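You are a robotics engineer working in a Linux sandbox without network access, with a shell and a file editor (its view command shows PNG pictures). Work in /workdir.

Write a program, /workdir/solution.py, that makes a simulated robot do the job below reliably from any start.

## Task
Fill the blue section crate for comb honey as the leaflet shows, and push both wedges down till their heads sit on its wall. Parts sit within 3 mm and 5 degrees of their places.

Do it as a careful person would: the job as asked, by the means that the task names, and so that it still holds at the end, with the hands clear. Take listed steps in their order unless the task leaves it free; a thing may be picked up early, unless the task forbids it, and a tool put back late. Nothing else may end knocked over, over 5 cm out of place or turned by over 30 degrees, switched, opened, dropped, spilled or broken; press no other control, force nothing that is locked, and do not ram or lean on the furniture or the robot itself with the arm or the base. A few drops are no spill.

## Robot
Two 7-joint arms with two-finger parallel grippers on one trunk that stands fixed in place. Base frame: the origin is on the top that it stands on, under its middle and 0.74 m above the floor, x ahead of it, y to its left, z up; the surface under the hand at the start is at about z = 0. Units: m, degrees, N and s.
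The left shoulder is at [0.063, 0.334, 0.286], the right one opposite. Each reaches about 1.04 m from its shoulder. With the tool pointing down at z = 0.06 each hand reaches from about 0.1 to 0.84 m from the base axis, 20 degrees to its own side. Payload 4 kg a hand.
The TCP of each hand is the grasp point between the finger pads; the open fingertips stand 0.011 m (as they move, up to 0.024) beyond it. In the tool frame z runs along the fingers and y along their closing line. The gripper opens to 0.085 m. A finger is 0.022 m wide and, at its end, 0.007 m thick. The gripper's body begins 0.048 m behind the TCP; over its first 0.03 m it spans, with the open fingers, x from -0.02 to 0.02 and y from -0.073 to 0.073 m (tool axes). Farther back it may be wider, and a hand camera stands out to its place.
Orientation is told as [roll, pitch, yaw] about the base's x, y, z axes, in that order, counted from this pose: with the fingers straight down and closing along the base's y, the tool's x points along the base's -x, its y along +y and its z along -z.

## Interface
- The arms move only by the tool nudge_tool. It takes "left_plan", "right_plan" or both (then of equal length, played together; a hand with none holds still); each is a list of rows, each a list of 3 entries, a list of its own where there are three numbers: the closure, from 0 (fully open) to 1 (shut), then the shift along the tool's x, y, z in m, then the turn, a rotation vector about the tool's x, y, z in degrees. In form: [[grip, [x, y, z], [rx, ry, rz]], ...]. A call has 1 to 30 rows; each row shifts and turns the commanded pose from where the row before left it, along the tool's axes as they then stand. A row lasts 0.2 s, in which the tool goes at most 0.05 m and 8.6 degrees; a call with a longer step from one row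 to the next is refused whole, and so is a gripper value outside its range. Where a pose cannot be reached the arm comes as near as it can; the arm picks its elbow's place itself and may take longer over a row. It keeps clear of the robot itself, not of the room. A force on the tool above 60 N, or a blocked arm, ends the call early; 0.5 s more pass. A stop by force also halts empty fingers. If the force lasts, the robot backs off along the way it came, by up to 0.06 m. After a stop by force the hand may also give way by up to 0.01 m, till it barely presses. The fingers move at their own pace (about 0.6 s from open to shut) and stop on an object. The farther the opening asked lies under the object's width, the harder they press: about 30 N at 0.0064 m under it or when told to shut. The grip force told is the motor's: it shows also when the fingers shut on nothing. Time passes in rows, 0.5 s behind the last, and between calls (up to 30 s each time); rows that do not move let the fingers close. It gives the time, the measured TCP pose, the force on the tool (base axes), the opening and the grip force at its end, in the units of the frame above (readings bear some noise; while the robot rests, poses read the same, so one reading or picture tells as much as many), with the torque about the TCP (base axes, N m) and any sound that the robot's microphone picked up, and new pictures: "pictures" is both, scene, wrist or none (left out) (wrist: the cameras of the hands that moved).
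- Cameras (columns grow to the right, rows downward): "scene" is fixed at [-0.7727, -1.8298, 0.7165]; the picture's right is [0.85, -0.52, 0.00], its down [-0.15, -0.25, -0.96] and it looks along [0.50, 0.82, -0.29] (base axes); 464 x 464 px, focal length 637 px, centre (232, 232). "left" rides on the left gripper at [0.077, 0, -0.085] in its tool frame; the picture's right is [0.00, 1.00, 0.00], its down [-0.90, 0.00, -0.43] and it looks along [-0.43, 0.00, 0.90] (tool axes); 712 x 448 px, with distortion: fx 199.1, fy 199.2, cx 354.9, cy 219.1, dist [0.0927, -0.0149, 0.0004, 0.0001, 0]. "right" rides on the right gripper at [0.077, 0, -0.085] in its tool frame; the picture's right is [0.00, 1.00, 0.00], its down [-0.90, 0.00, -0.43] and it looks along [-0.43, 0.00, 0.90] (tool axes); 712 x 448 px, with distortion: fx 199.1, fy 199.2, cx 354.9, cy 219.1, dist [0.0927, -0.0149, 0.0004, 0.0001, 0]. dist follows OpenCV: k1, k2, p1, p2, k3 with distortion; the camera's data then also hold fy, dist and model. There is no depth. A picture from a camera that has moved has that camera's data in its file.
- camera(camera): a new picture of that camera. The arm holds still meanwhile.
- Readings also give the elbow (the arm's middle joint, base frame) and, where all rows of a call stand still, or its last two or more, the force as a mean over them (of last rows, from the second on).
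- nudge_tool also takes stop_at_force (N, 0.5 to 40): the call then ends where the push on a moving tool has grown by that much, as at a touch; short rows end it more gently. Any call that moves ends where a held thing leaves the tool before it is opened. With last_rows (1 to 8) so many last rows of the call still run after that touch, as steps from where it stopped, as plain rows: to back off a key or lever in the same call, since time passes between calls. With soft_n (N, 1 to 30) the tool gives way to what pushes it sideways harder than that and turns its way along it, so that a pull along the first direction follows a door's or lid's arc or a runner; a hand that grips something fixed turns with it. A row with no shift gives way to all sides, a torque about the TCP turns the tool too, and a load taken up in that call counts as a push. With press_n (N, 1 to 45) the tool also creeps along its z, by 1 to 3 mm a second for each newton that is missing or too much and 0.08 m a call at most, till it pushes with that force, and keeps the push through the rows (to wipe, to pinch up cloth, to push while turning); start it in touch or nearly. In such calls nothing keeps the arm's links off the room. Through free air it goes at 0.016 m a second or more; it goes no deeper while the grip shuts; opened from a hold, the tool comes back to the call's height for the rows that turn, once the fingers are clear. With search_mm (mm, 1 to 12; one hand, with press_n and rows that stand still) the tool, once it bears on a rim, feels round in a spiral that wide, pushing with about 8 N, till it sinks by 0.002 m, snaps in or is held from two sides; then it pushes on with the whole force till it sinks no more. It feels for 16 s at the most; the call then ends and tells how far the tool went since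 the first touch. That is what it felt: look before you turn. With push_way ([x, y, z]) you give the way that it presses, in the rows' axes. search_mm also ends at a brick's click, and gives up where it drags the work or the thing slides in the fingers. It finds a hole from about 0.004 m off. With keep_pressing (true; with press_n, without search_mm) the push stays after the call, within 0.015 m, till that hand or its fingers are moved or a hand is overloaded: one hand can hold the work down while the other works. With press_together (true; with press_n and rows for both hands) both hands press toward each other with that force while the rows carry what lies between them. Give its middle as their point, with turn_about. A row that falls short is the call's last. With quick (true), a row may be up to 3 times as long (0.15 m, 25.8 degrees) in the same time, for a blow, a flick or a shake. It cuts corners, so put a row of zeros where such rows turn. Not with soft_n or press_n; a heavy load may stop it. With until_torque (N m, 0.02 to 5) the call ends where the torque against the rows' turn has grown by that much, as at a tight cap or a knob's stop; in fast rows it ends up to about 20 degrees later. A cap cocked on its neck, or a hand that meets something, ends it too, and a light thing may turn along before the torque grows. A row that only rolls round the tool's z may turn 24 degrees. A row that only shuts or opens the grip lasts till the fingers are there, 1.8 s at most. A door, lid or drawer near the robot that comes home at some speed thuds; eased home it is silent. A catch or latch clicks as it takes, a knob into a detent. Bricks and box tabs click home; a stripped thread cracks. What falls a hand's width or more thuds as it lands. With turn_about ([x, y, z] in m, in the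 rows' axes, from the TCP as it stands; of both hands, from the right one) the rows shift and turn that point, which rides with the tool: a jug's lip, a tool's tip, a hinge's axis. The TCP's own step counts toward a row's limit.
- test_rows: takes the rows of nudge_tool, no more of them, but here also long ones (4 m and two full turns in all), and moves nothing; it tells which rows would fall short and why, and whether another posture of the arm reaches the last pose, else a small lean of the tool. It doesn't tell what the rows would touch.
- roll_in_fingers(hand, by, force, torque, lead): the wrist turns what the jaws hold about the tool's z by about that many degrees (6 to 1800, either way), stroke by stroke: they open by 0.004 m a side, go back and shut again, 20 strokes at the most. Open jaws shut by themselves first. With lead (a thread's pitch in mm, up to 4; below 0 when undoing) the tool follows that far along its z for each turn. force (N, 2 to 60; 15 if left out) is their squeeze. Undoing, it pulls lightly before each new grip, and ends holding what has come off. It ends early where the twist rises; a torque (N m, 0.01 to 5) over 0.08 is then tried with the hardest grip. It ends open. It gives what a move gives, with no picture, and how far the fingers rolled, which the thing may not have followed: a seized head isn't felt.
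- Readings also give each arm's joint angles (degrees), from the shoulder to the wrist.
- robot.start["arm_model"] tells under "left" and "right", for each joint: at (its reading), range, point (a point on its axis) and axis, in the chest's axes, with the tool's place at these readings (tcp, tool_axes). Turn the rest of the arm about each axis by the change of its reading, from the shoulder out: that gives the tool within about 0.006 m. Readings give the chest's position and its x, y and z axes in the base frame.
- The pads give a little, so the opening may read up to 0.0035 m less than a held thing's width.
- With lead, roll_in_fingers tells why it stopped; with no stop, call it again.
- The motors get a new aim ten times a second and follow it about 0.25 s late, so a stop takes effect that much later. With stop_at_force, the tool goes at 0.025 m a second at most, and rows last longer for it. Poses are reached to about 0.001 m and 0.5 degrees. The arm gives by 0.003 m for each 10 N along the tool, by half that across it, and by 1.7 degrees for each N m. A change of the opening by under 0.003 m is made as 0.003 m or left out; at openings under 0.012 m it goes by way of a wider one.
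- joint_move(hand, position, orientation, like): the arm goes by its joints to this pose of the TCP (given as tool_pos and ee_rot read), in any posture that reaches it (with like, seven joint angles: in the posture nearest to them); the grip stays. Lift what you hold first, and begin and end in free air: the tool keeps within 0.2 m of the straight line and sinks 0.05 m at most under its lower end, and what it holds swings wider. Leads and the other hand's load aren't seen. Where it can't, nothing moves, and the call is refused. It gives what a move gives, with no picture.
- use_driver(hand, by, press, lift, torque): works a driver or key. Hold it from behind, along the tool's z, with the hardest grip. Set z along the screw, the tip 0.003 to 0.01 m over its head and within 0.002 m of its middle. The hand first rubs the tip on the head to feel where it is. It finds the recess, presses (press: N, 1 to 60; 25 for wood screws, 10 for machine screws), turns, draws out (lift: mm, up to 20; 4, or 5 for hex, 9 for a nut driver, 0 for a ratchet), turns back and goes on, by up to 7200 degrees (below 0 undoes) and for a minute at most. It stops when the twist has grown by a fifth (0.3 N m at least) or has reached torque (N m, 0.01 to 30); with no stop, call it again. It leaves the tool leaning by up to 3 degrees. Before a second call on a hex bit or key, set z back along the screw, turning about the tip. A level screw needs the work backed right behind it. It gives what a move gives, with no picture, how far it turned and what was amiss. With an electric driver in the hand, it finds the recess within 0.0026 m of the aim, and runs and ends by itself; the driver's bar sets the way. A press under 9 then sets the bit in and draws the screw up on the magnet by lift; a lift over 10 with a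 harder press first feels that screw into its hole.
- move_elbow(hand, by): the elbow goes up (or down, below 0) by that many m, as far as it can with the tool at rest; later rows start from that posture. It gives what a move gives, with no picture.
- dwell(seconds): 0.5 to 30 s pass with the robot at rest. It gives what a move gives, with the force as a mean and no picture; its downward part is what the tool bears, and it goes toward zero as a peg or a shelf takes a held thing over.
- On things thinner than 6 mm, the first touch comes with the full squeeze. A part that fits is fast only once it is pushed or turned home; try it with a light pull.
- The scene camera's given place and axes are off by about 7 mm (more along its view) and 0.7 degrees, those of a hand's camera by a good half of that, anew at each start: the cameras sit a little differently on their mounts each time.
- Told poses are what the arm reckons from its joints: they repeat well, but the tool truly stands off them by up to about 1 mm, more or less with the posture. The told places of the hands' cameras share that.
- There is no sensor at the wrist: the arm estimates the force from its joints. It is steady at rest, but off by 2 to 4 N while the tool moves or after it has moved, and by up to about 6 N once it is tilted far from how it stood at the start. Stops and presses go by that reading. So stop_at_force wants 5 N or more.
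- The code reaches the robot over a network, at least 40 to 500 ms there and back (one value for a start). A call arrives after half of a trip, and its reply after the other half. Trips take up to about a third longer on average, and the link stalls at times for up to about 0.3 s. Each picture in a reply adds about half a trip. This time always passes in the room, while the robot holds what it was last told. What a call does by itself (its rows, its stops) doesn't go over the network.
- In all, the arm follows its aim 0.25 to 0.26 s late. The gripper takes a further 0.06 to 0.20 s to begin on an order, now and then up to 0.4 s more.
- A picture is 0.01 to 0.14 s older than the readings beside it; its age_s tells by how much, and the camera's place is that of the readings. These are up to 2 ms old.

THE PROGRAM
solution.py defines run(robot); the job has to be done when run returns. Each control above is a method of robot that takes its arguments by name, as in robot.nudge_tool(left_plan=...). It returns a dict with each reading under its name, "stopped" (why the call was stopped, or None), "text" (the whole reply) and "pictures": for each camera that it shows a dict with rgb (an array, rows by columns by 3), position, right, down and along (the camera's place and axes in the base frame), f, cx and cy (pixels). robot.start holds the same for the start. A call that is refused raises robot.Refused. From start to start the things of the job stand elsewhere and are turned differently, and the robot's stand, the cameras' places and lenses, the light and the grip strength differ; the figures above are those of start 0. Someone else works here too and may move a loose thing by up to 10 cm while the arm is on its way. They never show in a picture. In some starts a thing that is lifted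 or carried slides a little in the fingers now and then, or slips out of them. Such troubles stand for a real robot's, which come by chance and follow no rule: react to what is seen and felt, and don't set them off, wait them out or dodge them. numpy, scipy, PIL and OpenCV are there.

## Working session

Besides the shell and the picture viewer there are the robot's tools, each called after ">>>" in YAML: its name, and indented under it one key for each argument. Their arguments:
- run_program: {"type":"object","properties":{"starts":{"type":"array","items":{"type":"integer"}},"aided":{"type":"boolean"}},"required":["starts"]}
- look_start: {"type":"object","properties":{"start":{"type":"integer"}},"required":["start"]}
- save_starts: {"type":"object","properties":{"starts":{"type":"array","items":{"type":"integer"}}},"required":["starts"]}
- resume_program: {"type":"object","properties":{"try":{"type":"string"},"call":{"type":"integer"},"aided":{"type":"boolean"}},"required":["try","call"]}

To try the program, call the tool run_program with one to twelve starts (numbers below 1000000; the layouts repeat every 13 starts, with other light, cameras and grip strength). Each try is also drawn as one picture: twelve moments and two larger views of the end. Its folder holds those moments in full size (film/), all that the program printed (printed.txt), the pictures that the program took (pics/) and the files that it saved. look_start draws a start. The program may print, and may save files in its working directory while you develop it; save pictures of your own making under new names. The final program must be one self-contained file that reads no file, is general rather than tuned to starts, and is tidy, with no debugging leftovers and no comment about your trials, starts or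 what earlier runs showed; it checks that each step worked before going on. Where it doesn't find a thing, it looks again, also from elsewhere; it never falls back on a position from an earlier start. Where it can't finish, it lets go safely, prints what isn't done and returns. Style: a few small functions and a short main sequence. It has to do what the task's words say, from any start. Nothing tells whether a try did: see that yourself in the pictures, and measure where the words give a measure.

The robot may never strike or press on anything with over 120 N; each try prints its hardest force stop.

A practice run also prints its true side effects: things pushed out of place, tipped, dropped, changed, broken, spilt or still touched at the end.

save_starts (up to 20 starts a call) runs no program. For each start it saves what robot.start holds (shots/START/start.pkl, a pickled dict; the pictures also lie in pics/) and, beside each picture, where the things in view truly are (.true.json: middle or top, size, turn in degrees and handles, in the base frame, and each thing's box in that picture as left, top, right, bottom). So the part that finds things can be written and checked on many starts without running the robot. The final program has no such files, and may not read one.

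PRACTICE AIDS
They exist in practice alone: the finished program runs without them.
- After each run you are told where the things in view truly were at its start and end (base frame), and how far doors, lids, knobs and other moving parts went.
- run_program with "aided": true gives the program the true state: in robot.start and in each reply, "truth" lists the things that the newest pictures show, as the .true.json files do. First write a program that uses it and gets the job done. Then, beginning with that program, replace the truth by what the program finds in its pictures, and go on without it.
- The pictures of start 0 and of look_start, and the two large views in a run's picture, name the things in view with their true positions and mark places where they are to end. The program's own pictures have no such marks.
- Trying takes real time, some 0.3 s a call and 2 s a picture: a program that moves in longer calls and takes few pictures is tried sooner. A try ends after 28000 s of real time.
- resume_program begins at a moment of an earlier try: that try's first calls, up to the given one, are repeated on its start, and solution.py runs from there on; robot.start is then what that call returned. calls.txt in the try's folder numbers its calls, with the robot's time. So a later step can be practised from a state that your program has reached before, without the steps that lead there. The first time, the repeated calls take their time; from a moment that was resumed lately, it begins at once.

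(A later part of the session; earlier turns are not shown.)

```bash
cd /workdir && cat src/g_planning.py
```

```text
# ---------------------------------------------------------------- planning

def at(x, y, z, roll=0.0, pitch=0.0, yaw=0.0):
    return pose(x * MM, y * MM, z * MM, roll, pitch, yaw)


@dataclass(eq=False)
class Place:
    """Where a part belongs, in the crate's axes: x along it, -y towards the wall with the ribs."""
    name: str
    kind: str
    pose: np.ndarray
    part: Thing = None

    def way(self, side, beside):
        """The part's poses on its way in, in legs, from above the crate to where it is let go.

        Each tight gap is entered one side at a time: the part is set lightly against that side before it passes the other.
        A board dips the end at which it is held, a section uses the separator and its neighbour."""
        x, y, z = self.pose[:3, 3] / MM
        away, against, dip = -3 * side, 1.6 * side, 3 * side
        if self.kind == "separator":
            return [[at(0, y, 110)], [at(0, y, 81)], [at(0, y, 58), at(away, y, 38, pitch=dip)],
                    [at(away, y, 24, pitch=dip), at(against, y, 24, pitch=dip), at(against, y, 18)], [at(0, y, z + 0.3)]]
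        if self.kind == "follower":
            return [[at(away, y - 10, 130)], [at(away, y - 10, 86, pitch=dip), at(away, y - 4, 86, pitch=dip)],
                    [at(away, y - 4, 74.5, pitch=dip), at(against, y - 4, 74.5, pitch=dip), at(against, y - 4, 67)],
                    [at(0, y - 3, 9)], [at(0, y + 0.4, z + 0.5)]]
        if self.kind == "wedge":
            return [[at(x, y - 4, 120)], [at(x, y - 4, 81), at(x, y + 3.3, 81)], [at(x, y + 3.3, 72), at(x, y + 0.6, z + 29)]]
        clear, down, last = x + np.sign(x) * np.array((3, -1.2, -0.3) if beside else (-3.5, -3.5, 0.5))
        if y > 0:
            return [[at(clear, y + 3, 125)], [at(clear, y + 3, 83)], [at(down, y - 1.4, 81), at(down, y - 1.4, 68)],
                    [at((down + x) / 2, y - 0.3, 10)], [at(last, y - 0.3, z + 0.3)]]
        # The front row leans outward, which leaves room for a finger between the rows.
        legs = [[(clear, 118)], [(clear, 78)], [(down, 76), (down, 63)], [((down + x) / 2, 5)], [(last, 0)]]
        return [[at(u, y, z + 3.6, roll=8) @ at(0, 0, up) for u, up in leg] for leg in legs]

    def tools(self, grasp, beside=False):
        """The tool's poses on that way, for a tool pose in the place's axes."""
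        return [[T @ grasp for T in leg] for leg in self.way(1 if grasp[0, 3] > 0 else -1, beside)]


class Stop(Place):
    """Where a part is set down to be taken anew."""

    def way(self, side, beside):
        return [[raised(self.pose, height)] for height in (LIFT, 0.04, 0.002)]


def leaflet_steps():
    """The places, in groups that are filled one after the other."""
    return [[Place("the separator", "separator", at(0, 11, 13.5))],
            [Place("a section of the back row", "section", at(x, 37, 5)) for x in (-54.5, 54.5)],
            [Place("a section of the front row", "section", at(x, -15, 5)) for x in (-54.5, 54.5)],
            [Place("the follower", "follower", at(0, -44, 5))],
            [Place("a wedge", "wedge", at(x, -59.5, 23)) for x in (-65, 65)]]


@dataclass(eq=False)
class Grasp:
    """The tool's pose in a part's axes, and the way off the side that the fingers reach over."""
    pose: np.ndarray
    out: np.ndarray
    width: float
    effort: float

    def backed(self, distance):
        return pose(*distance * self.out) @ self.pose

    def strain(self, T):
        """How awkwardly the hand stands at a part in this pose: leaning, with its camera below, or coming from the side."""
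        camera, _, fingers_up = T[2, :3] @ self.pose[:3, :3]
        lean = np.degrees(np.arccos(np.clip(-fingers_up, -1, 1)))
        return lean / 20 + 4 * ramp(lean, 55, 90) + 2 * max(0, -camera) + 3 * (1 - T[2, :3] @ self.out) if lean < 100 else np.inf


# A hold is a pose on a side of the part (z out of it, y the closing line), the width there,
# how deep the fingers may reach, and where along that side. The makeshift ones only serve to reach a stop.
HOLDS = {"section": [(at(0, 0, 108), 48, (22, 18), (0, 25, -25, 42, -42))],
         "separator": [(at(0, 0, 74), 3, (27, 18), (0, 60, -60, 85, -85))],
         "follower": [(at(0, 0, 135), 10, (24, 18), (0,)), (at(0, 5, 110, -90, -90), 56, (10,), (0,))],
         "wedge": [(at(0, 0, 82, yaw=90), 24, (26, 18), (0,)), (at(0, 0, 82), 20, (26, 18), (0,)),
                   (at(0, 10, 67, -90, -90), 24, (17,), (0,)), (at(12, 0, 67, pitch=90), 20, (20,), (0,))]}
MAKESHIFT = {"section": [(at(52.5, 24, 54, -90, -90), 3, (20,), (0, 15, -15))],
             "separator": [(at(0, 1.5, 37, -90), 74, (4,), (0, 50, -50)), (at(118, 0, 55, pitch=90), 3, (22,), (0,))],
             "follower": [(at(108, 0, 62, pitch=90), 10, (24,), (0,)), (at(75, 0, 85), 10, (24,), (0,))],
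             "wedge": [(at(0, 6, 22, -90, -90), 24, (9,), (0, 15)), (at(12, 2, 22, pitch=90), 8, (18,), (0,))]}
# Roll and pitch at which parts rest on the bench so that they can be taken from there to their places.
RESTS = {"section": [(0, 0), (0, 90), (0, 180), (0, 270)], "separator": [], "follower": [(90, 0)],
         "wedge": [(90, 0), (-90, 0), (0, 90), (0, -90)]}


@lru_cache
def grasps(kind, makeshift):
    found = []
    for side, width, depths, offsets in (MAKESHIFT if makeshift else HOLDS)[kind]:
        sides = [side] if side[2, 2] > 0.9 and not makeshift else [turn @ side for turn in symmetries(kind)]
        for side, offset, tilt, yaw, depth in product(sides, offsets, range(-70, 71, 10), (0, 180), depths):
            tips = at(offset, 0, 11 * abs(np.sin(np.radians(tilt))) - depth, pitch=tilt)
            T = side @ tips @ pose(yaw=yaw) @ DOWN @ pose(z=-fingertip(width * MM))
            found.append(Grasp(T, side[:3, 2], width * MM, abs(offset) / 25 + 3 * (depth < depths[0])))
    return found


def stops(cell, part):
    """Where a part might be set down: a board in its rack, the separator flat on the crate or a section, others on bare bench."""
    poses, random = [], np.random.default_rng(len(cell.tries))
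    if part.kind in ("separator", "follower"):
        slot = at(0, 25 if part.kind == "follower" else -25, 10)
        poses += [rack.pose @ slot for rack in cell.things if rack.kind == "board rack"]
    if part.kind == "separator":
        poses += [stand.pose @ pose(z=stand.shape.high[2], yaw=yaw) @ at(0, 37, 1.5, roll=90) for yaw in range(0, 360, 30)
                  for stand in cell.things if stand.kind in ("crate", "section") and stand.pose[2, 2] > 0.99]
    for spread, (roll, pitch) in product(np.linspace(0.08, 0.3, 400), RESTS[part.kind]):
        T = pose(yaw=random.uniform(0, 360)) @ pose(roll=roll, pitch=pitch) @ pose(*-part.shape.middle)
        T = pose(*random.normal(part.middle[:2], spread), -Thing(part.kind, T).points[:, 2].min()) @ T
        if cell.bench.clearance(Thing(part.kind, T).points).min() > 0.025 and cell.bench.depth(T[:3, 3]) < BENCH_WIDTH - 0.1:
            poses.append(T)
    room = Room(cell.bench, [thing for thing in cell.things if thing is not part], None)
    return [Stop("a stop", part.kind, inv(cell.crate.pose) @ T) for T in poses if room.gap(Thing(part.kind, T).points).min() > -0.002]


def passage(room, hand, tools, opening, load=np.zeros((0, 3))):
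    """How awkward it is for a hand to pass these tool poses, and the posture to begin in, which leaves room for a load's points."""
    options = [(np.inf, None)]
    for swivel in (0, 20, -20, 40, -40):
        joints = posture(hand, tools, swivel)
        play = joint_room(joints).min()
        if play > 4 and np.ptp(joints, axis=0).max() < 90 and abs(swivel) / 10 < options[-1][0]:
            gap = room.robot_gap(hand, joints, hand_points(opening)).min()
            if gap > 0.022 and room.robot_gap(hand, joints[0], load)[0] > 0.004:
                options.append((abs(swivel) / 10 + 5 * ramp(gap, 0.06, 0.022) + 3 * ramp(play, 15, 4), joints[0]))
    effort, joints = min(options, key=lambda option: option[0])
    gap = -1 if joints is None else room.thing_gap(tools, hand_points(opening, 0.005)).min()
    return (effort + 3 * ramp(gap, 0.005, 0.001), joints) if gap > 0.001 else (np.inf, None)


@dataclass
class Plan:
    effort: float
    part: Thing = None
    place: Place = None
    hand: str = None
    grasp: Grasp = None
    flip: np.ndarray = None
    over_part: np.ndarray = None
    over_place: np.ndarray = None


def plan_next(cell):
    """How to bring the next part in, chosen so that the others of its kind can still reach their places.

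    A part that has fallen on the crate comes first. Where no part can go straight in, one goes to a stop from which it can;
    so does a section that leans, as it may roll between the fingers. Where none can do that either, the plan has no hand."""
    group = next(group for group in cell.steps if not all(place.part for place in group))
    kind, crate = group[0].kind, cell.crate
    empty = [place for place in cell.places if place.kind == kind and not place.part]
    parts = [thing for thing in cell.things if thing.kind == kind]
    parts = [part for part in parts if (np.abs(apply(inv(crate.pose), part.points)) < crate.shape.high)[:, :2].all(1).any()] or parts
    earlier = [Thing(kind, crate.pose @ place.pose) for place in group if not place.part]

    def room(hand, more):
        return Room(cell.bench, list({*(thing for thing in cell.things if [thing] != parts), *more}), cell.rest[other(hand)])

    @lru_cache(None)
    def fetch(part, grasp, hand):
        tools = [raised(part.pose @ grasp.backed(distance), up) for distance, up in ((0.025, LIFT - 0.025), (0.025, 0), (0, 0))]
        return passage(room(hand, [part]), hand, np.array(tools), grasp.width + GAPE, Thing(kind, inv(grasp.pose)).points)

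    @lru_cache(None)
    def bring(place, grasp, hand, flip):
        legs, leaving = (place.tools(pose(yaw=flip) @ grasp.backed(distance)) for distance in (0, BACK_OFF))
        tools = crate.pose @ np.array([leg[0] for leg in legs[:-1]] + legs[-1] + leaving[-1])
        more = earlier if place in empty and place not in group else []
        return passage(room(hand, more), hand, tools, grasp.width + RELEASE, Thing(kind, inv(grasp.pose)).points)

    @lru_cache(None)
    def pair(part, place):
        best = Plan(100, part, place)
        askew = kind == "section" and abs(part.pose[2, 1]) > 0.2
        options = grasps(kind, False) + grasps(kind, True) if isinstance(place, Stop) else [] if askew else grasps(kind, False)
        options = [(grasp.effort + grasp.strain(part.pose) + grasp.strain(place.pose @ pose(yaw=flip)), grasp, flip)
                   for flip in ((0,) if kind == "wedge" else (0, 180)) for grasp in options]
        for (effort, grasp, flip), hand in product(sorted(options, key=lambda option: option[0]), HANDS):
            if effort < best.effort and effort + fetch(part, grasp, hand)[0] < best.effort:
                (first, over_part), (second, over_place) = fetch(part, grasp, hand), bring(place, grasp, hand, flip)
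                swing = 0 if over_place is None else np.abs(over_part - over_place).max() / 120
                again = sum((apart(old.part.pose @ old.grasp.pose, part.pose @ grasp.pose) < (0.02, 25)).all() for old in cell.tries if old.hand == hand)
                plan = Plan(effort + first + second + swing + 5 * again, part, place, hand, grasp, pose(yaw=flip), over_part, over_place)
                best = min(best, plan, key=lambda plan: plan.effort)
        return best

    def by_stops():
        for part, stop in ((part, stop) for part in parts for stop in stops(cell, part)[:80]):
            if pair(part, stop).hand:
                there = Thing(kind, crate.pose @ stop.pose).top_up()
                yield pair(part, stop).effort + min(pair(there, place).effort for place in empty if place in group), pair(part, stop)

    orders = [[pair(part, place) for part, place in zip(parts, order)] for order in permutations(empty, len(parts))]
    for order in sorted(orders, key=lambda order: sum(plan.effort for plan in order)):
        for plan in sorted(order, key=lambda plan: -plan.effort):
            if plan.hand and plan.place in group:
                return plan
    ways = islice((way for way in by_stops() if way[0] < 100), 8)
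    return min(ways, key=lambda way: way[0], default=(0, Plan(100, parts[len(cell.tries) % len(parts)])))[1]


def plan_touch(cell, spot, shift=np.zeros(3)):
    """The hand, its posture above a spot, and the tool pose at which shut fingertips meet the spot and can shift it. None if there is none."""
    least, best = np.inf, None
    for tilt, hand, yaw in product((0, 15, -15, 30, -30), HANDS, range(0, 360, 30)):
        if abs(tilt) / 5 < least:
            tool = raised(spot, 0.011 * abs(np.sin(np.radians(tilt)))) @ pose(yaw=yaw) @ pose(pitch=tilt) @ DOWN @ pose(z=-fingertip(0))
            way = [raised(tool, 0.08), raised(tool, 0.02)] + [pose(*k * shift) @ raised(tool, 0.006) for k in np.linspace(0, 1, int(norm(shift) / 0.02) + 1)]
            effort, joints = passage(Room(cell.bench, cell.things, cell.rest[other(hand)]), hand, np.array(way), 0)
            if joints is not None and (effort := effort + abs(tilt) / 5 + np.abs(joints - cell.arms[hand].joints).max() / 120) < least:
                least, best = effort, (hand, joints, tool)
    return best


def drags(cell, part):
    """Shifts by which a part can slide to open bench, the best first."""
    room = Room(cell.bench, [thing for thing in cell.things if thing is not part], None)
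    shifts = [length * pose(yaw=yaw)[:3, 0] for length, yaw in product(np.arange(0.05, 0.27, 0.03), range(0, 360, 10))]
    worth = [min(cell.bench.clearance(part.points + shift).min(), 0.09) - 0.1 * norm(shift) for shift in shifts]
    for shift in (shifts[i] for i in np.argsort(worth)[::-1]):
        way = part.points + 0.004 * UP + np.linspace(0, 1, 41)[:, None, None] * shift
        gaps = room.gap(way).min(1)
        if gaps.min() > min(gaps[0], 0.003) - MM and cell.bench.clearance(way[-1]).min() > 0 and cell.bench.depth(way[-1]).max() < BENCH_WIDTH - 0.05:
            yield shift
```

```bash
cd /workdir && cat src/f_robot.py
```

```text
# ---------------------------------------------------------------- moving and looking

ROW_LIMIT = np.array([0.046, 8.0])
LIFT, BACK_OFF, GAPE, RELEASE = 0.11, 0.03, 0.011, 0.005


def straight(corners, step):
    """Poses along straight lines between the corners, a row apart."""
    poses = []
    for a, b in zip(corners, corners[1:]):
        count = int((apart(a, b) / (step, min(ROW_LIMIT[1], 400 * step))).max()) + 1
        poses += [a @ twist(between(a, b) * (i + 1) / count) for i in range(count)]
    return poses


class Arm:
    """One arm: its readings, the pose it was last told, and what it holds."""

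    def __init__(self, robot, hand):
        self.robot, self.hand = robot, hand
        self.read(robot.start)
        self.aim, self.closure = self.tool, 0.0
        self.load = self.grasp = self.empty = self.dropped = None
        self.camera = Camera(robot.start["pictures"][hand], self.tool)
        self.free = View(self.camera, robot.start["pictures"][hand]["rgb"], self.tool, (), fingers(FULL_OPENING)).free

    def read(self, reply):
        position, angles, joints, self.opening, self.squeeze, force = (
            reply[f"{self.hand}_{name}"] for name in
            ("tool_pos", "ee_rot", "joint angles", "gripper_width", "finger_force", "ft_force"))
        self.tool, self.joints, self.force = pose(*position, *angles) @ DOWN, np.array(joints), np.array(force)

    def points(self):
        """Points on the hand and on its load, in the tool's axes."""
        return np.vstack([hand_points(self.opening)] + ([self.load.points] if self.load else []))

    def held(self):
        """The load where it is in the room."""
        return Thing(self.load.kind, self.tool @ self.load.pose)

    def plan(self, poses):
        steps = [between(a, b) for a, b in zip([self.aim, *poses], poses)]
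        return {f"{self.hand}_plan": [[self.closure, v[:3].tolist(), np.degrees(v[3:]).tolist()] for v in steps]}

    def arrived(self, reply, aim):
        """Takes in the reply to a move, and tells whether the tool got to its aim."""
        self.read(reply)
        there = not reply["stopped"] and (apart(aim, self.tool) < (0.012, 4)).all()
        self.aim = aim if there else self.tool
        self.check_hold()
        return there

    def check_hold(self):
        if self.load and self.opening < self.empty:
            self.dropped, self.load = self.held(), None
            raise Trouble(f"the {self.dropped.kind} slipped out")

    def follow(self, poses, **stops):
        """Moves through the poses, a row each. Tells whether a touch ended the move."""
        for i in range(0, len(poses), 30):
            reply = self.robot.nudge_tool(pictures="none", **self.plan(poses[i:i + 30]), **stops)
            if not self.arrived(reply, poses[i:i + 30][-1]):
                if stops and reply["stopped"]:
                    return True
                raise Trouble(f"the {self.hand} arm stopped short: {reply['stopped']}")
        return False

    def move(self, goal):
        self.follow(straight([self.aim, goal], ROW_LIMIT[0]))

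    def feel(self, goals, step=0.005, force=10):
        """Moves slowly through the goals, allowing for how far the arm is off its aim. Tells whether it met nothing."""
        allowance = inv(self.tool) @ self.aim
        return not self.follow(straight([self.aim, *(goal @ allowance for goal in goals)], step), stop_at_force=force)

    def grip(self, opening):
        self.closure = float(np.clip(1 - opening / FULL_OPENING, 0, 1))
        self.follow([self.aim])

    def take(self, part, grasp):
        self.grip(grasp.width - 0.008)
        if abs(self.opening - grasp.width) > min(0.004, grasp.width / 2):
            raise Trouble(f"the grip missed the {part.kind}")
        self.grasp, self.empty, self.dropped = grasp, min(self.opening - 0.002, max(grasp.width - 0.005, MM)), None
        self.load = Thing(part.kind, aligned(inv(self.tool) @ part.pose, np.eye(3)[1], np.zeros(3)))
        self.load.pose[1, 3] = inv(grasp.pose)[1, 3]

    def release(self):
        """Opens the fingers a little and draws them off what they held."""
        away, self.load = self.held().pose[:3, :3] @ self.grasp.out if self.load else UP, None
        self.grip(self.opening + RELEASE)
        self.feel([pose(*BACK_OFF * away) @ self.tool])
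        self.move(raised(self.aim, 0.05))

    def rise(self, height=0.15):
        """Goes straight up till hand and load are above a height."""
        self.feel([raised(self.tool, max(height - apply(self.tool, self.points())[:, 2].min(), 0))])

    def swing(self, joints):
        """Goes by the joints, in two halves where the tool's way bows much."""
        start, middle, goal = links(self.hand, np.linspace(self.joints, joints, 3))[2]
        ends = np.array([start[:3, 3], goal[:3, 3]])
        if norm(middle[:3, 3] - ends.mean(0)) > 0.12 or middle[2, 3] < ends[:, 2].min() - 0.025:
            self.swing((self.joints + joints) / 2)
            return self.swing(joints)
        angles = Rotation.from_matrix((goal @ DOWN)[:3, :3]).as_euler("xyz", degrees=True)
        try:
            reply = self.robot.joint_move(hand=self.hand, position=goal[:3, 3].tolist(), orientation=angles.tolist(), like=joints.tolist())
        except self.robot.Refused as refusal:
            raise Trouble(f"the {self.hand} arm can't get there: {refusal}")
        if not self.arrived(reply, goal):
            raise Trouble(f"the {self.hand} arm stopped short: {reply['stopped']}")
        self.aim = self.tool


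def joint_line(corners, step):
    pieces = [np.linspace(a, b, int(np.abs(b - a).max() / step) + 2)[1:] for a, b in zip(corners, corners[1:])]
    return np.vstack(pieces)


def detours(hand, start, goal, level):
    """Postures to try on the way between two: above the ends, with the upper arm upright, then random ones ever farther off.

    With level, the hand leans as it does at one of the ends and stays at about their height."""
    ends = links(hand, np.array([start, goal]))[2]
    for height in (0.02, 0.04, 0.08, 0.12, 0.18):
        yield from posture(hand, raised(ends, height))
    for end, lean in product((start, goal), (0.5, 0)):
        yield end * (1, lean, 1, 1, 1, 1, 1)
    random = np.random.default_rng(0)
    for spread in np.linspace(0.2, 2, 500):
        joints = start + random.random() * (goal - start)
        shift, turned = spread * random.normal((0, 0, 0.04), 0.06), spread * random.normal(0, (0.15, 0.15, 0.6))
        tool = pose(*shift) @ links(hand, joints)[2][0] @ twist(np.r_[0, 0, 0, turned])
        if level:
            end = ends[random.integers(2)]
            R = tool[:2, :3] @ end[:2, :3].T
            yaw = np.degrees(np.arctan2(R[1, 0] - R[0, 1], R[0, 0] + R[1, 1]))
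            tool = pose(*tool[:2, 3], ends[:, 2, 3].max() + 0.05 * random.random(), yaw=yaw) @ pose(*-end[:3, 3]) @ end
        yield posture(hand, tool, spread * random.normal(0, 8))[0]
        if spread > 0.5 and not level:
            yield joints + spread * random.normal(0, 15, 7)


def route(room, hand, start, goal, points, load=None, ease=1):
    """Postures from start to goal between which the arm keeps clear. Two trees grow till they meet.

    Near a tight end it keeps as clear as it is there. A load is carried low, level and away from the bench's edge;
    ease tells how strictly."""
    def gaps(joints):
        yield joint_room(joints)
        tools = links(hand, joints)[2]
        if load:
            middle = apply(tools @ load.pose, load.shape.middle[None])[:, 0]
            yield -middle[:, 2]
            yield (tools @ load.pose)[:, 2, 2]
            yield BENCH_WIDTH - room.bench.depth(middle)
        yield room.thing_gap(tools, points)
        yield room.robot_gap(hand, joints, points)

    def clear(a, b):
        for joints in (joint_line([a, b], step) for step in (15, 2.5)):
            far = (np.abs(joints[:, None] - [start, goal]).max(-1) - 15).clip(0)
            for gap, end, (wanted, margin, growth) in zip(gaps(joints), at_ends, needs):
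                if (gap < np.minimum(wanted, (end - margin + growth * far).min(1))).any():
                    return False
        return True

    def grown(tree, target):
        for branch in sorted(tree, key=lambda branch: norm(branch[-1] - target) + 20 * len(branch))[:3]:
            if clear(branch[-1], target):
                tree.append([*branch, target])
                return tree[-1]

    care = [(1, 0.02 * ease, 0), (1, 0.01 * ease ** 2, 0), (0.15, 0.01 * ease, 0)] if load else []
    needs, at_ends = [(3, 1, 0), *care, (0.025, 0.002, 0.0005), (0.025, 0.002, 0.0005)], list(gaps(np.array([start, goal])))
    if at_ends[-1][1] < (0.002 if load else 0.015):
        raise Trouble(f"no room for the {hand} arm")
    if clear(start, goal):
        return [start, goal]
    trees = [[start]], [[goal]]
    for via in detours(hand, start, goal, load and ease < 4):
        if np.isfinite(via).all() and clear(via, via):
            there, back = (grown(tree, via) for tree in trees)
            if there and back:
                corners = there + back[-2::-1]
                for i in range(len(corners) - 2, 0, -1):
                    if clear(corners[i - 1], corners[i + 1]):
                        del corners[i]
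                return corners
    if load and ease < 16:
        return route(room, hand, start, goal, points, load, ease * 2.5)
    raise Trouble(f"no free way for the {hand} arm")


@lru_cache(None)
def lookout(hand, azimuth, radius, tilt, height, yaw=180):
    """A tool pose out from the shoulder that looks down; at the usual yaw the camera is on the far side."""
    side = 1 if hand == "left" else -1
    return pose(*SHOULDER[hand][:2], yaw=side * azimuth) @ pose(radius, 0, height, pitch=-tilt) @ pose(yaw=yaw) @ DOWN


class Cell:
    """The robot and what it knows of the bench."""

    def __init__(self, robot, steps):
        self.robot, self.steps, self.places = robot, steps, [place for group in steps for place in group]
        self.arms = {hand: Arm(robot, hand) for hand in HANDS}
        self.scene_camera = Camera(robot.start["pictures"]["scene"], np.eye(4))
        self.things, self.tries, self.rest, self.centre = [], [], {}, None
        self.start_views = [self.view(name, picture) for name, picture in robot.start["pictures"].items()]
        self.bench = find_bench(self.start_views)

    def view(self, name, picture):
        rods, hands = list(MAST), {hand: (fingers(round(arm.opening, 3)), arm.tool) for hand, arm in self.arms.items()}
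        for hand, arm in self.arms.items():
            rods += [(SHOULDER[hand] * (1, 1, 0), SHOULDER[hand], LINK_RADIUS)] + arm_rods(hand, arm.joints)[:2 if hand == name else 3]
        if name == "scene":
            return View(self.scene_camera, picture["rgb"], np.eye(4), [r for r in rods if r[0][2] < 0.8], None, hands.values())
        return View(self.arms[name].camera, picture["rgb"], self.arms[name].tool, rods, hands[name][0], [hands[other(name)]])

    def look(self, *arms):
        reply = self.robot.dwell(seconds=0.5)
        for arm in arms:
            arm.read(reply)
            arm.check_hold()
        return [self.view(arm.hand, self.robot.camera(camera=arm.hand)["pictures"][arm.hand]) for arm in arms]

    def room(self, hand):
        """What is in a hand's way."""
        arm = self.arms[other(hand)]
        return Room(self.bench, self.things + ([arm.held()] if arm.load else []), arm.joints)

    @property
    def crate(self):
        return next(thing for thing in self.things if thing.kind == "crate")

    def contents(self):
        return tuple(place.part for place in self.places if place.part)

    def pack(self, place, T):
        """Notes the pose, in the crate's axes, of the part in a place."""
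        place.part = Thing(place.kind, T)
        self.crate.contents = self.contents()

    def unpack(self, place):
        """Counts the part in a place among the loose things again."""
        self.things.append(Thing(place.kind, self.crate.pose @ place.part.pose))
        place.part = None
        self.crate.contents = self.contents()

    def travel(self, arm, goal):
        """Takes the arm through free air to a posture."""
        for joints in route(self.room(arm.hand), arm.hand, arm.joints, goal, arm.points(), arm.load)[1:]:
            arm.swing(joints)

    def clear_postures(self, hand, tools):
        """Those of the tool poses that an empty hand can take with room to spare, as postures."""
        room, points, joints = self.room(hand), hand_points(FULL_OPENING), posture(hand, tools)
        joints = joints[joint_room(joints) > 5]
        return joints[(room.robot_gap(hand, joints, points) > 0.03) & (room.thing_gap(links(hand, joints)[2], points) > 0.04)]

    def park(self, arm, may_ask=True):
        """Takes an arm out of the other one's way. If that one blocks its own, it is parked first."""
        self.rest[arm.hand] = arm.joints
        for joints in self.clear_postures(arm.hand, [lookout(arm.hand, a, 0.3, 0, 0.34) for a in (90, 75, 60, 45, 30, 105, 120, 15, 0)])[:1]:
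            self.rest[arm.hand] = joints
            try:
                if apart(links(arm.hand, joints)[2][0], arm.tool)[0] > 0.03:
                    self.travel(arm, joints)
            except Trouble:
                if not may_ask:
                    raise
                self.park(self.arms[other(arm.hand)], False)
                self.park(arm, False)

    def lookouts(self, centre, radius, count, hands=HANDS):
        """Postures, by hand, from which the cameras best see the bench round a centre."""
        cells = plane(0.08, radius / 8, centre, (radius, radius)).reshape(-1, 3)
        depth = self.bench.depth(cells)
        cells = cells[(norm(cells[:, :2] - centre) < radius) & (depth > 0.2) & (depth < BENCH_WIDTH)]
        options = []
        for hand in hands:
            arm = self.arms[hand]
            tools = [lookout(hand, *spot) for spot in product(range(-120, 151, 30), (0.3, 0.45), (0, 20), (0.28, 0.33))]
            for joints in self.clear_postures(hand, tools):
                local = apply(inv(links(hand, joints)[2][0] @ arm.camera.mount), cells)
                worth = sample(arm.free, arm.camera.lens.pixels(local)[None])[0] * np.minimum(1, (0.35 / norm(local)) ** 2)
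                options.append([hand, joints, worth])
        chosen, seen = {hand: [] for hand in hands}, 0
        for _ in range(min(count, len(options))):
            best = int(np.argmax([np.sqrt(seen + worth + 0.05).sum() for _, _, worth in options]))
            hand, joints, worth = options.pop(best)
            chosen[hand].append(joints)
            seen = seen + worth
            for option in options:
                if option[0] == hand and abs(option[1][0] - joints[0]) < 5:
                    option[2] = option[2] / 2
        return chosen

    def survey(self, centre, radius, count, hands=HANDS):
        """New views of the bench round a centre."""
        views = []
        for hand, postures in self.lookouts(centre, radius, count, hands).items():
            arm = self.arms[hand]
            for joints in sorted(postures, key=lambda joints: abs(joints[0] - arm.joints[0])):
                with suppress(Trouble):
                    self.travel(arm, joints)
                    views += self.look(arm)
            if len(hands) > 1:
                self.park(arm)
        return views

    def side_posts(self, arm, facing, stages):
        """Postures from which an arm's camera sees a face from the side, the best first. Stages are pairs of room and target."""
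        target, random = stages[0][1], np.random.default_rng(0)
        tools = np.tile(np.eye(4), (40000, 1, 1))
        tools[:, :3, :3] = Rotation.from_euler("zyz", random.uniform((0, 100, 0), (360, 180, 360), (len(tools), 3)), degrees=True).as_matrix()
        tools[:, :3, 3] = target * (1, 1, 0) + random.uniform((-0.5, -0.5, 0.16), (0.5, 0.5, 0.34), (len(tools), 3))
        joints = posture(arm.hand, tools)
        tools, joints = tools[joint_room(joints) > 10], joints[joint_room(joints) > 10]
        frames, spread = tools @ arm.camera.mount, target + 0.08 * np.vstack([np.eye(3), -np.eye(3)])
        free = sample(arm.free, arm.camera.lens.pixels(apply(inv(frames), spread))).mean(1)
        distance, sight = norm(frames[:, :3, 3] - target), unit(frames[:, :3, 3] - target)
        worth = free ** 3 * (0.3 * norm(sight[:, :2]) + np.abs(sight @ facing)) / np.maximum(distance, 0.27)
        worth *= ramp(sight[:, 2], -0.2, 0.35) * (1 - np.abs(joints - arm.joints).max(1) / 600)
        for i in np.argsort(-worth)[:(worth > 0.3).sum()]:
            rays = [apply(inv(tools[i]), np.linspace(aim + 0.1 * sight[i], frames[i, :3, 3], 25)) for _, aim in stages]
            if all(room.robot_gap(arm.hand, joints[i], points)[0] > gap and room.thing_gap(tools[i], points)[0] > gap
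                   for (room, _), ray in zip(stages, rays) for points, gap in ((arm.points(), 0.045), (ray, 0.01))):
                yield joints[i]
```

```bash
cd /workdir && cat src/e_fitting.py src/ea_finding.py
```

```text
# ---------------------------------------------------------------- fitting shapes to pictures

def slack(x, y, z, roll, pitch, yaw):
    """How far a pose is likely to be off, from mm and degrees, as the stiffness that holds it."""
    return np.diag(np.r_[np.array([x, y, z]) * MM, np.radians([roll, pitch, yaw])] ** -2)


def seen_from(T, stiffness):
    """A slack in the axes of a pose."""
    axes = block_diag(T[:3, :3], T[:3, :3])
    return axes.T @ stiffness @ axes


STANDING, FALLEN = slack(20, 20, 1, 0.2, 0.2, 10), slack(10, 10, 10, 8, 8, 8)
SEATED, FIXED = slack(2, 2, 2, 0.2, 0.2, 1), slack(*[0.001] * 6)
RAW_MOUNT, TURNED_MOUNT = slack(4, 4, 4, 0.4, 0.4, 0.4), slack(0.2, 0.2, 0.2, 0.4, 0.4, 0.4)
KNOWN_MOUNT, OTHER_ARM = slack(0.2, 0.2, 0.2, 0.12, 0.12, 0.12), slack(0.8, 0.8, 0.8, 0.15, 0.15, 0.15)
BLURS = (5, 2.5, 1.3, 0.8)


def in_sight(view, points, things):
    """Which of the points the view shows, with these things about."""
    eye = view.frame[:3, 3]
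    shown = sample(view.free, view.project(points)[None])[0] > 0.99
    points = points + 0.6 * MM * unit(eye - points)
    for shape, T in [(thing.shape, thing.pose) for thing in things] + view.other_hands:
        near = shown & (rod_distance(apply(T, shape.middle[None]), eye, points, shape.radius) < 0)
        shown[near] = ~shape.blocks_way(apply(inv(T), eye[None])[0], apply(inv(T), points[near]))
    return shown


class Trace:
    """The picture's edges across a thing's own, and how the thing's move there as it or the camera moves."""

    def __init__(self, view, thing, things, reach):
        self.view, self.thing = view, thing
        to_camera = inv(view.frame) @ thing.pose
        distance = norm(apply(to_camera, thing.shape.middle[None])[0])
        points, directions = thing.shape.creases(0.003 if distance < 1.3 * view.lens.focal[0] * MM else 0.006)
        grazed = thing.shape.distance(points + 0.006 * unit(inv(to_camera)[:3, 3] - points)) < 0.6 * MM
        shown = in_sight(view, apply(thing.pose, points), things) & ~grazed
        self.points, self.directions = points[shown], directions[shown]
        self.count = len(self.points)
        if not self.count:
            return
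        local = apply(to_camera, self.points)
        self.pixels = view.lens.pixels(local)
        flow = np.stack([view.lens.pixels(local + 1e-5 * axis) - self.pixels for axis in np.eye(3)], -1) / 1e-5
        along = np.einsum("nij,nj->ni", flow, self.directions @ to_camera[:3, :3].T)
        self.weight = np.minimum(norm(along) * 0.002, 1)
        along = unit(along)
        self.across = along[:, ::-1] * (1, -1)
        rate = np.einsum("ni,nij->nj", self.across, flow)
        own, carried = rate @ to_camera[:3, :3], -rate @ view.camera.mount[:3, :3].T
        self.rates = np.c_[own, np.cross(self.points, own), carried, np.cross(apply(view.camera.mount, local), carried)]
        steps = np.arange(-reach - 1, reach + 1.1, 0.5)
        line = self.pixels[:, None] + steps[:, None] * self.across[:, None]
        strip = np.mean([sample(view.rgb, line + k * along[:, None]) for k in (-2, -1, 0, 1, 2)], 0)
        change = norm(strip[:, 2:] - strip[:, :-2])
        before, here, after = change[:, :-2], change[:, 1:-1], change[:, 2:]
        contrast = here / (norm(strip[:, 2:-2]) + 60)
        self.strength = ((here > before) & (here >= after)) * ramp(contrast, 0.015, 0.08)
        self.offsets = steps[2:-2] + 0.25 * (after - before) / np.maximum(2 * here - before - after, 1e-6)

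    def pull(self, motion, blur):
        """For each point, how far across its edge seems to lie, and how surely."""
        fits = self.strength * np.exp(-0.5 * ((self.offsets - (self.rates @ motion)[:, None]) / blur) ** 2)
        total = fits.sum(1)
        return (fits * self.offsets).sum(1) / (total + 1e-9), total / (total + 0.15) * self.weight


def fit(views, slacks, others=(), mount_slack=KNOWN_MOUNT, blurs=BLURS):
    """Moves the things in slacks, and the cameras on their mounts, till their edges lie on those in the views."""
    things, cameras = list(slacks), list(dict.fromkeys(view.camera for view in views))
    stiffness = block_diag(*slacks.values(), *[mount_slack] * len(cameras))
    moved = np.zeros(len(stiffness))
    for blur in blurs:
        traces = [Trace(view, thing, [*things, *others], round(2.5 * blur) + 1) for view in views for thing in things]
        traces = [t for t in traces if t.count]
        columns = [np.r_[6 * things.index(t.thing) + np.arange(6), 6 * (len(things) + cameras.index(t.view.camera)) + np.arange(6)]
                   for t in traces]
        motion = 0 * moved
        for share in np.linspace(1, 0.6, 8):
            matrix, push = stiffness.copy(), -stiffness @ moved
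            for trace, own in zip(traces, columns):
                offset, sure = trace.pull(motion[own], blur * share)
                weighted = trace.rates.T * sure / (0.6 + blur * share) ** 2
                matrix[np.ix_(own, own)] += weighted @ trace.rates
                push[own] += weighted @ offset
            motion = np.linalg.solve(matrix, push)
        moved += motion
        steps = [twist(v) for v in motion.reshape(-1, 6)]
        for thing, step in zip(things, steps):
            thing.pose = thing.pose @ step
        for camera, step in zip(cameras, steps[len(things):]):
            camera.mount = step @ camera.mount


def support(views, thing, others):
    """The share of a thing's edges in view that the pictures show, and how many points tell so."""
    traces = [Trace(view, thing, [thing, *others], 2) for view in views]
    found, count = (sum(values) for values in zip((0, 0), *[(t.pull(np.zeros(12), 0.5)[1].sum(), t.weight.sum()) for t in traces if t.count]))
    return found / (count + 5), count


def examine(views, slacks, others, mount_slack=KNOWN_MOUNT, blurs=BLURS):
    """Fits the things and tells each one's support. The cameras' mounts stay as they were."""
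    mounts = {view.camera: view.camera.mount for view in views}
    fit(views, slacks, others, mount_slack, blurs)
    shares = [support(views, thing, [t for t in (*slacks, *others) if t is not thing])[0] for thing in slacks]
    for camera, mount in mounts.items():
        camera.mount = mount
    return shares


def best_fit(views, guesses, others, mount_slack, least=2):
    """Fits guess after guess till one's first thing is well supported, and gives that support and the guess's things.

    A guess is things with their slacks, and the blurs to use. The farther from the first guess, the better a fit has to be."""
    tried, expected = [], None
    for slacks, blurs in guesses:
        thing = next(iter(slacks))
        expected = expected if tried else thing.middle
        shares = examine(views, slacks, others, mount_slack, blurs)
        doubt = 0.05 * bool(tried) + 0.1 * ramp(norm(thing.middle - expected), 0.005, 0.02)
        tried.append((sum(shares) - doubt, shares[0], *slacks))
        best = max(tried, key=lambda entry: entry[0])
        if len(tried) >= least and best[1] > 0.65:
            break
    return best[1:]


def around(thing):
    """Guesses for a thing that rests about where it is thought to."""
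    thing = thing.levelled()
    yield {replace(thing): seen_from(thing.pose, SEATED)}, BLURS[2:]
    for x, y in (0, 0), (0, 0.008), (0, -0.008), (0.008, 0), (-0.008, 0):
        yield {replace(thing, pose=thing.pose @ pose(x, y)): seen_from(thing.pose, STANDING)}, BLURS
    if thing.kind in PARTS:
        yield {replace(thing): FALLEN}, BLURS


def calibrate(camera, views):
    """Corrects where a hand's camera sits, by the open fingers' pads in its pictures."""
    view = View(camera, np.mean([v.rgb for v in views if v.camera is camera], 0), np.eye(4))
    pads, told, tried = Thing("open pads", np.eye(4)), camera.mount, []
    for shift in product((-0.004, 0, 0.004), repeat=3):
        camera.mount = pose(*shift) @ told
        fit([view], {pads: FIXED}, (), RAW_MOUNT, (8, *BLURS))
        tried.append((support([view], pads, ())[0], camera.mount))
    camera.mount = max(tried, key=lambda entry: entry[0])[1]

# ---------------------------------------------------------------- finding things

GRID, SEEN, PLAINLY_SEEN = 0.004, 0.5, 0.6
# The material a thing is told by, the height of its foot, and the height above that at which it shows best.
SIGNS = {"crate": ("blue", 0, 0.05), "section": ("pale", 0, 0.107), "separator": ("orange", 0.01, 0.06),
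         "follower": ("green", 0.01, 0.07), "wedge": ("orange", 0.01, 0.078), "wedge rack": ("brown", 0, 0.008)}


def slice_map(views, material, grid):
    """How much the views agree that there is this material at each point of the grid."""
    seen, total = 0, 0.2
    for view in views:
        pixels, weight = view.project(grid), np.minimum(1, view.lens.focal[0] * 2 * MM / norm(grid - view.frame[:3, 3])) ** 2
        seen, total = seen + weight * sample(view.maps[material], pixels) / 255, total + weight * sample(view.free, pixels)
    return (seen / total).astype(np.float32)


def candidates(views, kind, bench, centre, radius):
    """Poses at which the colours suggest a thing of this kind, the likeliest first."""
    material, foot, height = SIGNS[kind]
    shape = SHAPES[kind]
    grid = plane(foot + height, GRID, centre, (radius + 0.13,) * 2)
    evidence = slice_map(views, material, grid)
    reach = GRID * (int(shape.high[0] / GRID) + 14.5)
    scores, yaws = [], np.arange(0, 180, 5)
    for yaw in yaws:
        distance = shape.distance(apply(pose(yaw=-yaw), plane(height, GRID, (GRID / 2,) * 2, (reach,) * 2)) * (1, 1, 0) + (0, 0, height))
        inside, around = ramp(distance, GRID, 0), ramp(distance, 0.006, 0.012) * (distance < 0.03)
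        scores.append(cv2.filter2D(evidence, -1, inside / inside.sum() - 0.7 * around / around.sum()))
    depth = bench.depth(grid)
    best = np.max(scores, 0) * (depth > 0.18) * (depth < BENCH_WIDTH + 0.03) * (norm(grid[..., :2] - centre) < radius)
    peaks = np.argwhere((best == ndimage.maximum_filter(best, 9)) & (best > 0.05))
    for i, j in sorted(peaks, key=lambda cell: -best[tuple(cell)]):
        yield pose(*grid[i, j, :2], foot, yaw=yaws[np.argmax([s[i, j] for s in scores])])


def vacant(thing, things):
    """Whether none of these things, nor of their contents, is where this one would be."""
    things = [*things, *(Thing(part.kind, holder.pose @ part.pose) for holder in things for part in holder.contents)]
    return all(norm(taken.middle - thing.middle) > 0.02 for taken in things if taken.kind == thing.kind)


def find(views, model, count, others, bench, centre, radius, mount_slack):
    """Up to so many more things like the model that stand round a centre, and whose edges the views show."""
    tried, found = [], []
    guesses = (T for T in candidates(views, model.kind, bench, centre, radius) if all(apart(T, thing.pose)[0] > 0.03 for thing in others))
    for guess in islice(guesses, count + 3):
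        for flip in (0, 180) if model.kind == "crate" else (0,):
            tried.append(best_fit(views, around(replace(model, pose=guess @ pose(yaw=flip))), others, mount_slack))
        if sum(share > 0.65 for share, _ in tried) > count - (count == 1):
            break
    for share, thing in sorted(tried, key=lambda entry: -entry[0]):
        if share > SEEN + 0.05 and abs(thing.pose[2, 3] - SIGNS[thing.kind][1]) < 0.006 and vacant(thing, [*others, *found]):
            found.append(thing)
    return found[:count]


def wedges_in(rack, views, others):
    """The wedges that stand in the rack. Their heads sit off its middle, away from the side that overhangs."""
    wedges = [Thing("wedge", rack.pose @ pose(x, 0, 0.01)) for x in (-0.035, 0.035)]
    shares = examine(views, {rack: STANDING, **dict.fromkeys(wedges, STANDING)}, others)
    wedges = [wedge for wedge, share in zip(wedges, shares[1:]) if share > PLAINLY_SEEN and vacant(wedge, others)]
    if sum(between(rack.pose, wedge.pose)[1] for wedge in wedges) < 0:
        for wedge in wedges:
            wedge.pose = wedge.pose @ pose(yaw=180)
    return wedges


def rack_under(separator, follower):
    """The rack in which the two boards stand, if they do."""
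    across = follower.pose[:3, 3] - separator.pose[:3, 3]
    if abs(norm(across) - 0.05) < 0.006 and min(separator.pose[2, 2], follower.pose[2, 2]) > 0.99:
        along = separator.pose[:2, 0] * np.sign(across @ separator.pose[:3, 1])
        return Thing("board rack", pose(*(separator.pose[:3, 3] + across / 2)[:2], yaw=np.degrees(np.arctan2(along[1], along[0]))))


def plain_bench(view, room):
    """Which pixels should show the bare bench."""
    eye, rays = view.frame[:3, 3], view.lens.rays @ view.frame[:3, :3].T
    ends = eye - eye[2] * rays / np.minimum(rays[..., 2:], -0.01)
    plain = (room.bench.gap(ends + MM * UP) > 0) & (room.bench.depth(ends) < BENCH_WIDTH)
    for thing in room.things:
        plain[plain] = ~thing.shape.blocks_way(apply(inv(thing.pose), eye[None])[0], apply(inv(thing.pose), ends[plain]))
    return cv2.resize(plain.astype(np.float32), view.lens.size)


def tumbles(views, kind, room, centre, radius):
    """Poses, however turned, at which the colours suggest a fallen part. Random ones climb towards them; the worse drop out."""
    shape, random, step = SHAPES[kind], np.random.default_rng(len(views)), 0.005
    material, origin = {"section": "cream", "separator": "brown"}.get(kind, SIGNS[kind][0]), np.r_[np.subtract(centre, radius), -step]
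    for view in views:
        view.maps["odd"] = view.maps[material] * (0.65 + 0.35 * plain_bench(view, room)) - 1.5 * np.float32(view.maps["bench"])
    grids = (plane(z, step, centre, (radius, radius)) for z in np.arange(-step, 0.22, step))
    field = np.dstack([np.where(room.gap(grid) > -MM, slice_map(views, "odd", grid), -0.5) for grid in grids])
    cloud = random.uniform(shape.low - 0.015, shape.high + 0.015, (30000, 3))
    inner, outer = (random.choice(points, 200) for points in (shape.surface(0.008), cloud[np.abs(shape.distance(cloud) - 0.011) < 0.004]))
    points = np.vstack([inner, outer]) - inner.mean(0)
    chance = field.ravel().clip(1e-6).astype(float) ** 3
    poses, scores = np.tile(np.eye(4), (1600, 1, 1)), np.full(1600, -np.inf)
    poses[:, :3, :3] = Rotation.from_quat(random.normal(size=(1600, 4))).as_matrix()
    poses[:, :3, 3] = origin + step * np.transpose(np.unravel_index(random.choice(len(chance), 1600, p=chance / chance.sum()), field.shape))
    for reach, rounds in (0.02, 12), (0.012, 18), (0.008, 30), (0.005, 40), (0.003, 40):
        for _ in range(rounds):
            moves, size = poses.copy(), reach * random.random((len(poses), 1))
            moves[:, :3, 3] += size * random.normal(size=(len(poses), 3))
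            moves[:, :3, :3] @= Rotation.from_rotvec(2 * size / shape.radius * random.normal(size=(len(poses), 3))).as_matrix()
            seen = ndimage.map_coordinates(field, np.moveaxis(apply(moves, points) - origin, -1, 0) / step, order=1, cval=-0.5)
            new = seen[:, :200].mean(1) - 0.7 * seen[:, 200:].clip(0).mean(1)
            poses[new > scores], scores = moves[new > scores], np.maximum(new, scores)
        better = np.argsort(-scores)[:len(poses) // 2]
        poses, scores = poses[better], scores[better]
    poses = poses @ pose(*-inner.mean(0))
    while len(poses):
        yield poses[0]
        poses = poses[shape.distance(apply(inv(poses[0]) @ poses, shape.corners.reshape(-1, 3))).max(1) > 0.015]


def lookalikes(kind, T):
    """Poses at which a part fills nearly the same space."""
    turns = product((0,) if kind == "section" else (0, 180), (0, 90, 180, 270) if kind == "wedge" else (0,))
    return [T @ pose(z=-0.05 * (kind == "follower" and roll > 0)) @ turned(kind, roll=roll, yaw=yaw) for roll, yaw in turns]


def resting(part, room):
    """Whether a part is in nothing, and lies on something known or as low as on the flat things about."""
    gaps = room.gap(part.points)
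    return (gaps > -0.002).mean() > 0.75 and (gaps.min() < 0.006 or part.points[:, 2].min() < 0.05)


def find_fallen(views, kind, room, centre):
    """One more part of a kind that lies round a centre in any way, if the views show it."""
    tried = [(PLAINLY_SEEN, None)]
    for guess in islice(tumbles(views, kind, room, centre, 0.3), 6):
        for blurs in (8, *BLURS), BLURS[1:]:
            parts = [Thing(kind, T) for T in lookalikes(kind, guess)]
            shares = [examine(views, {part: FALLEN}, room.things, KNOWN_MOUNT, blurs)[0] for part in parts]
            share, part = max(shares), parts[np.argmax(shares)]
            guess = part.pose
            if resting(part, room) and vacant(part, room.things):
                tried.append((share, part.top_up()))
        if max(share for share, _ in tried) > 0.7:
            break
    return max(tried, key=lambda entry: entry[0])[1]
```

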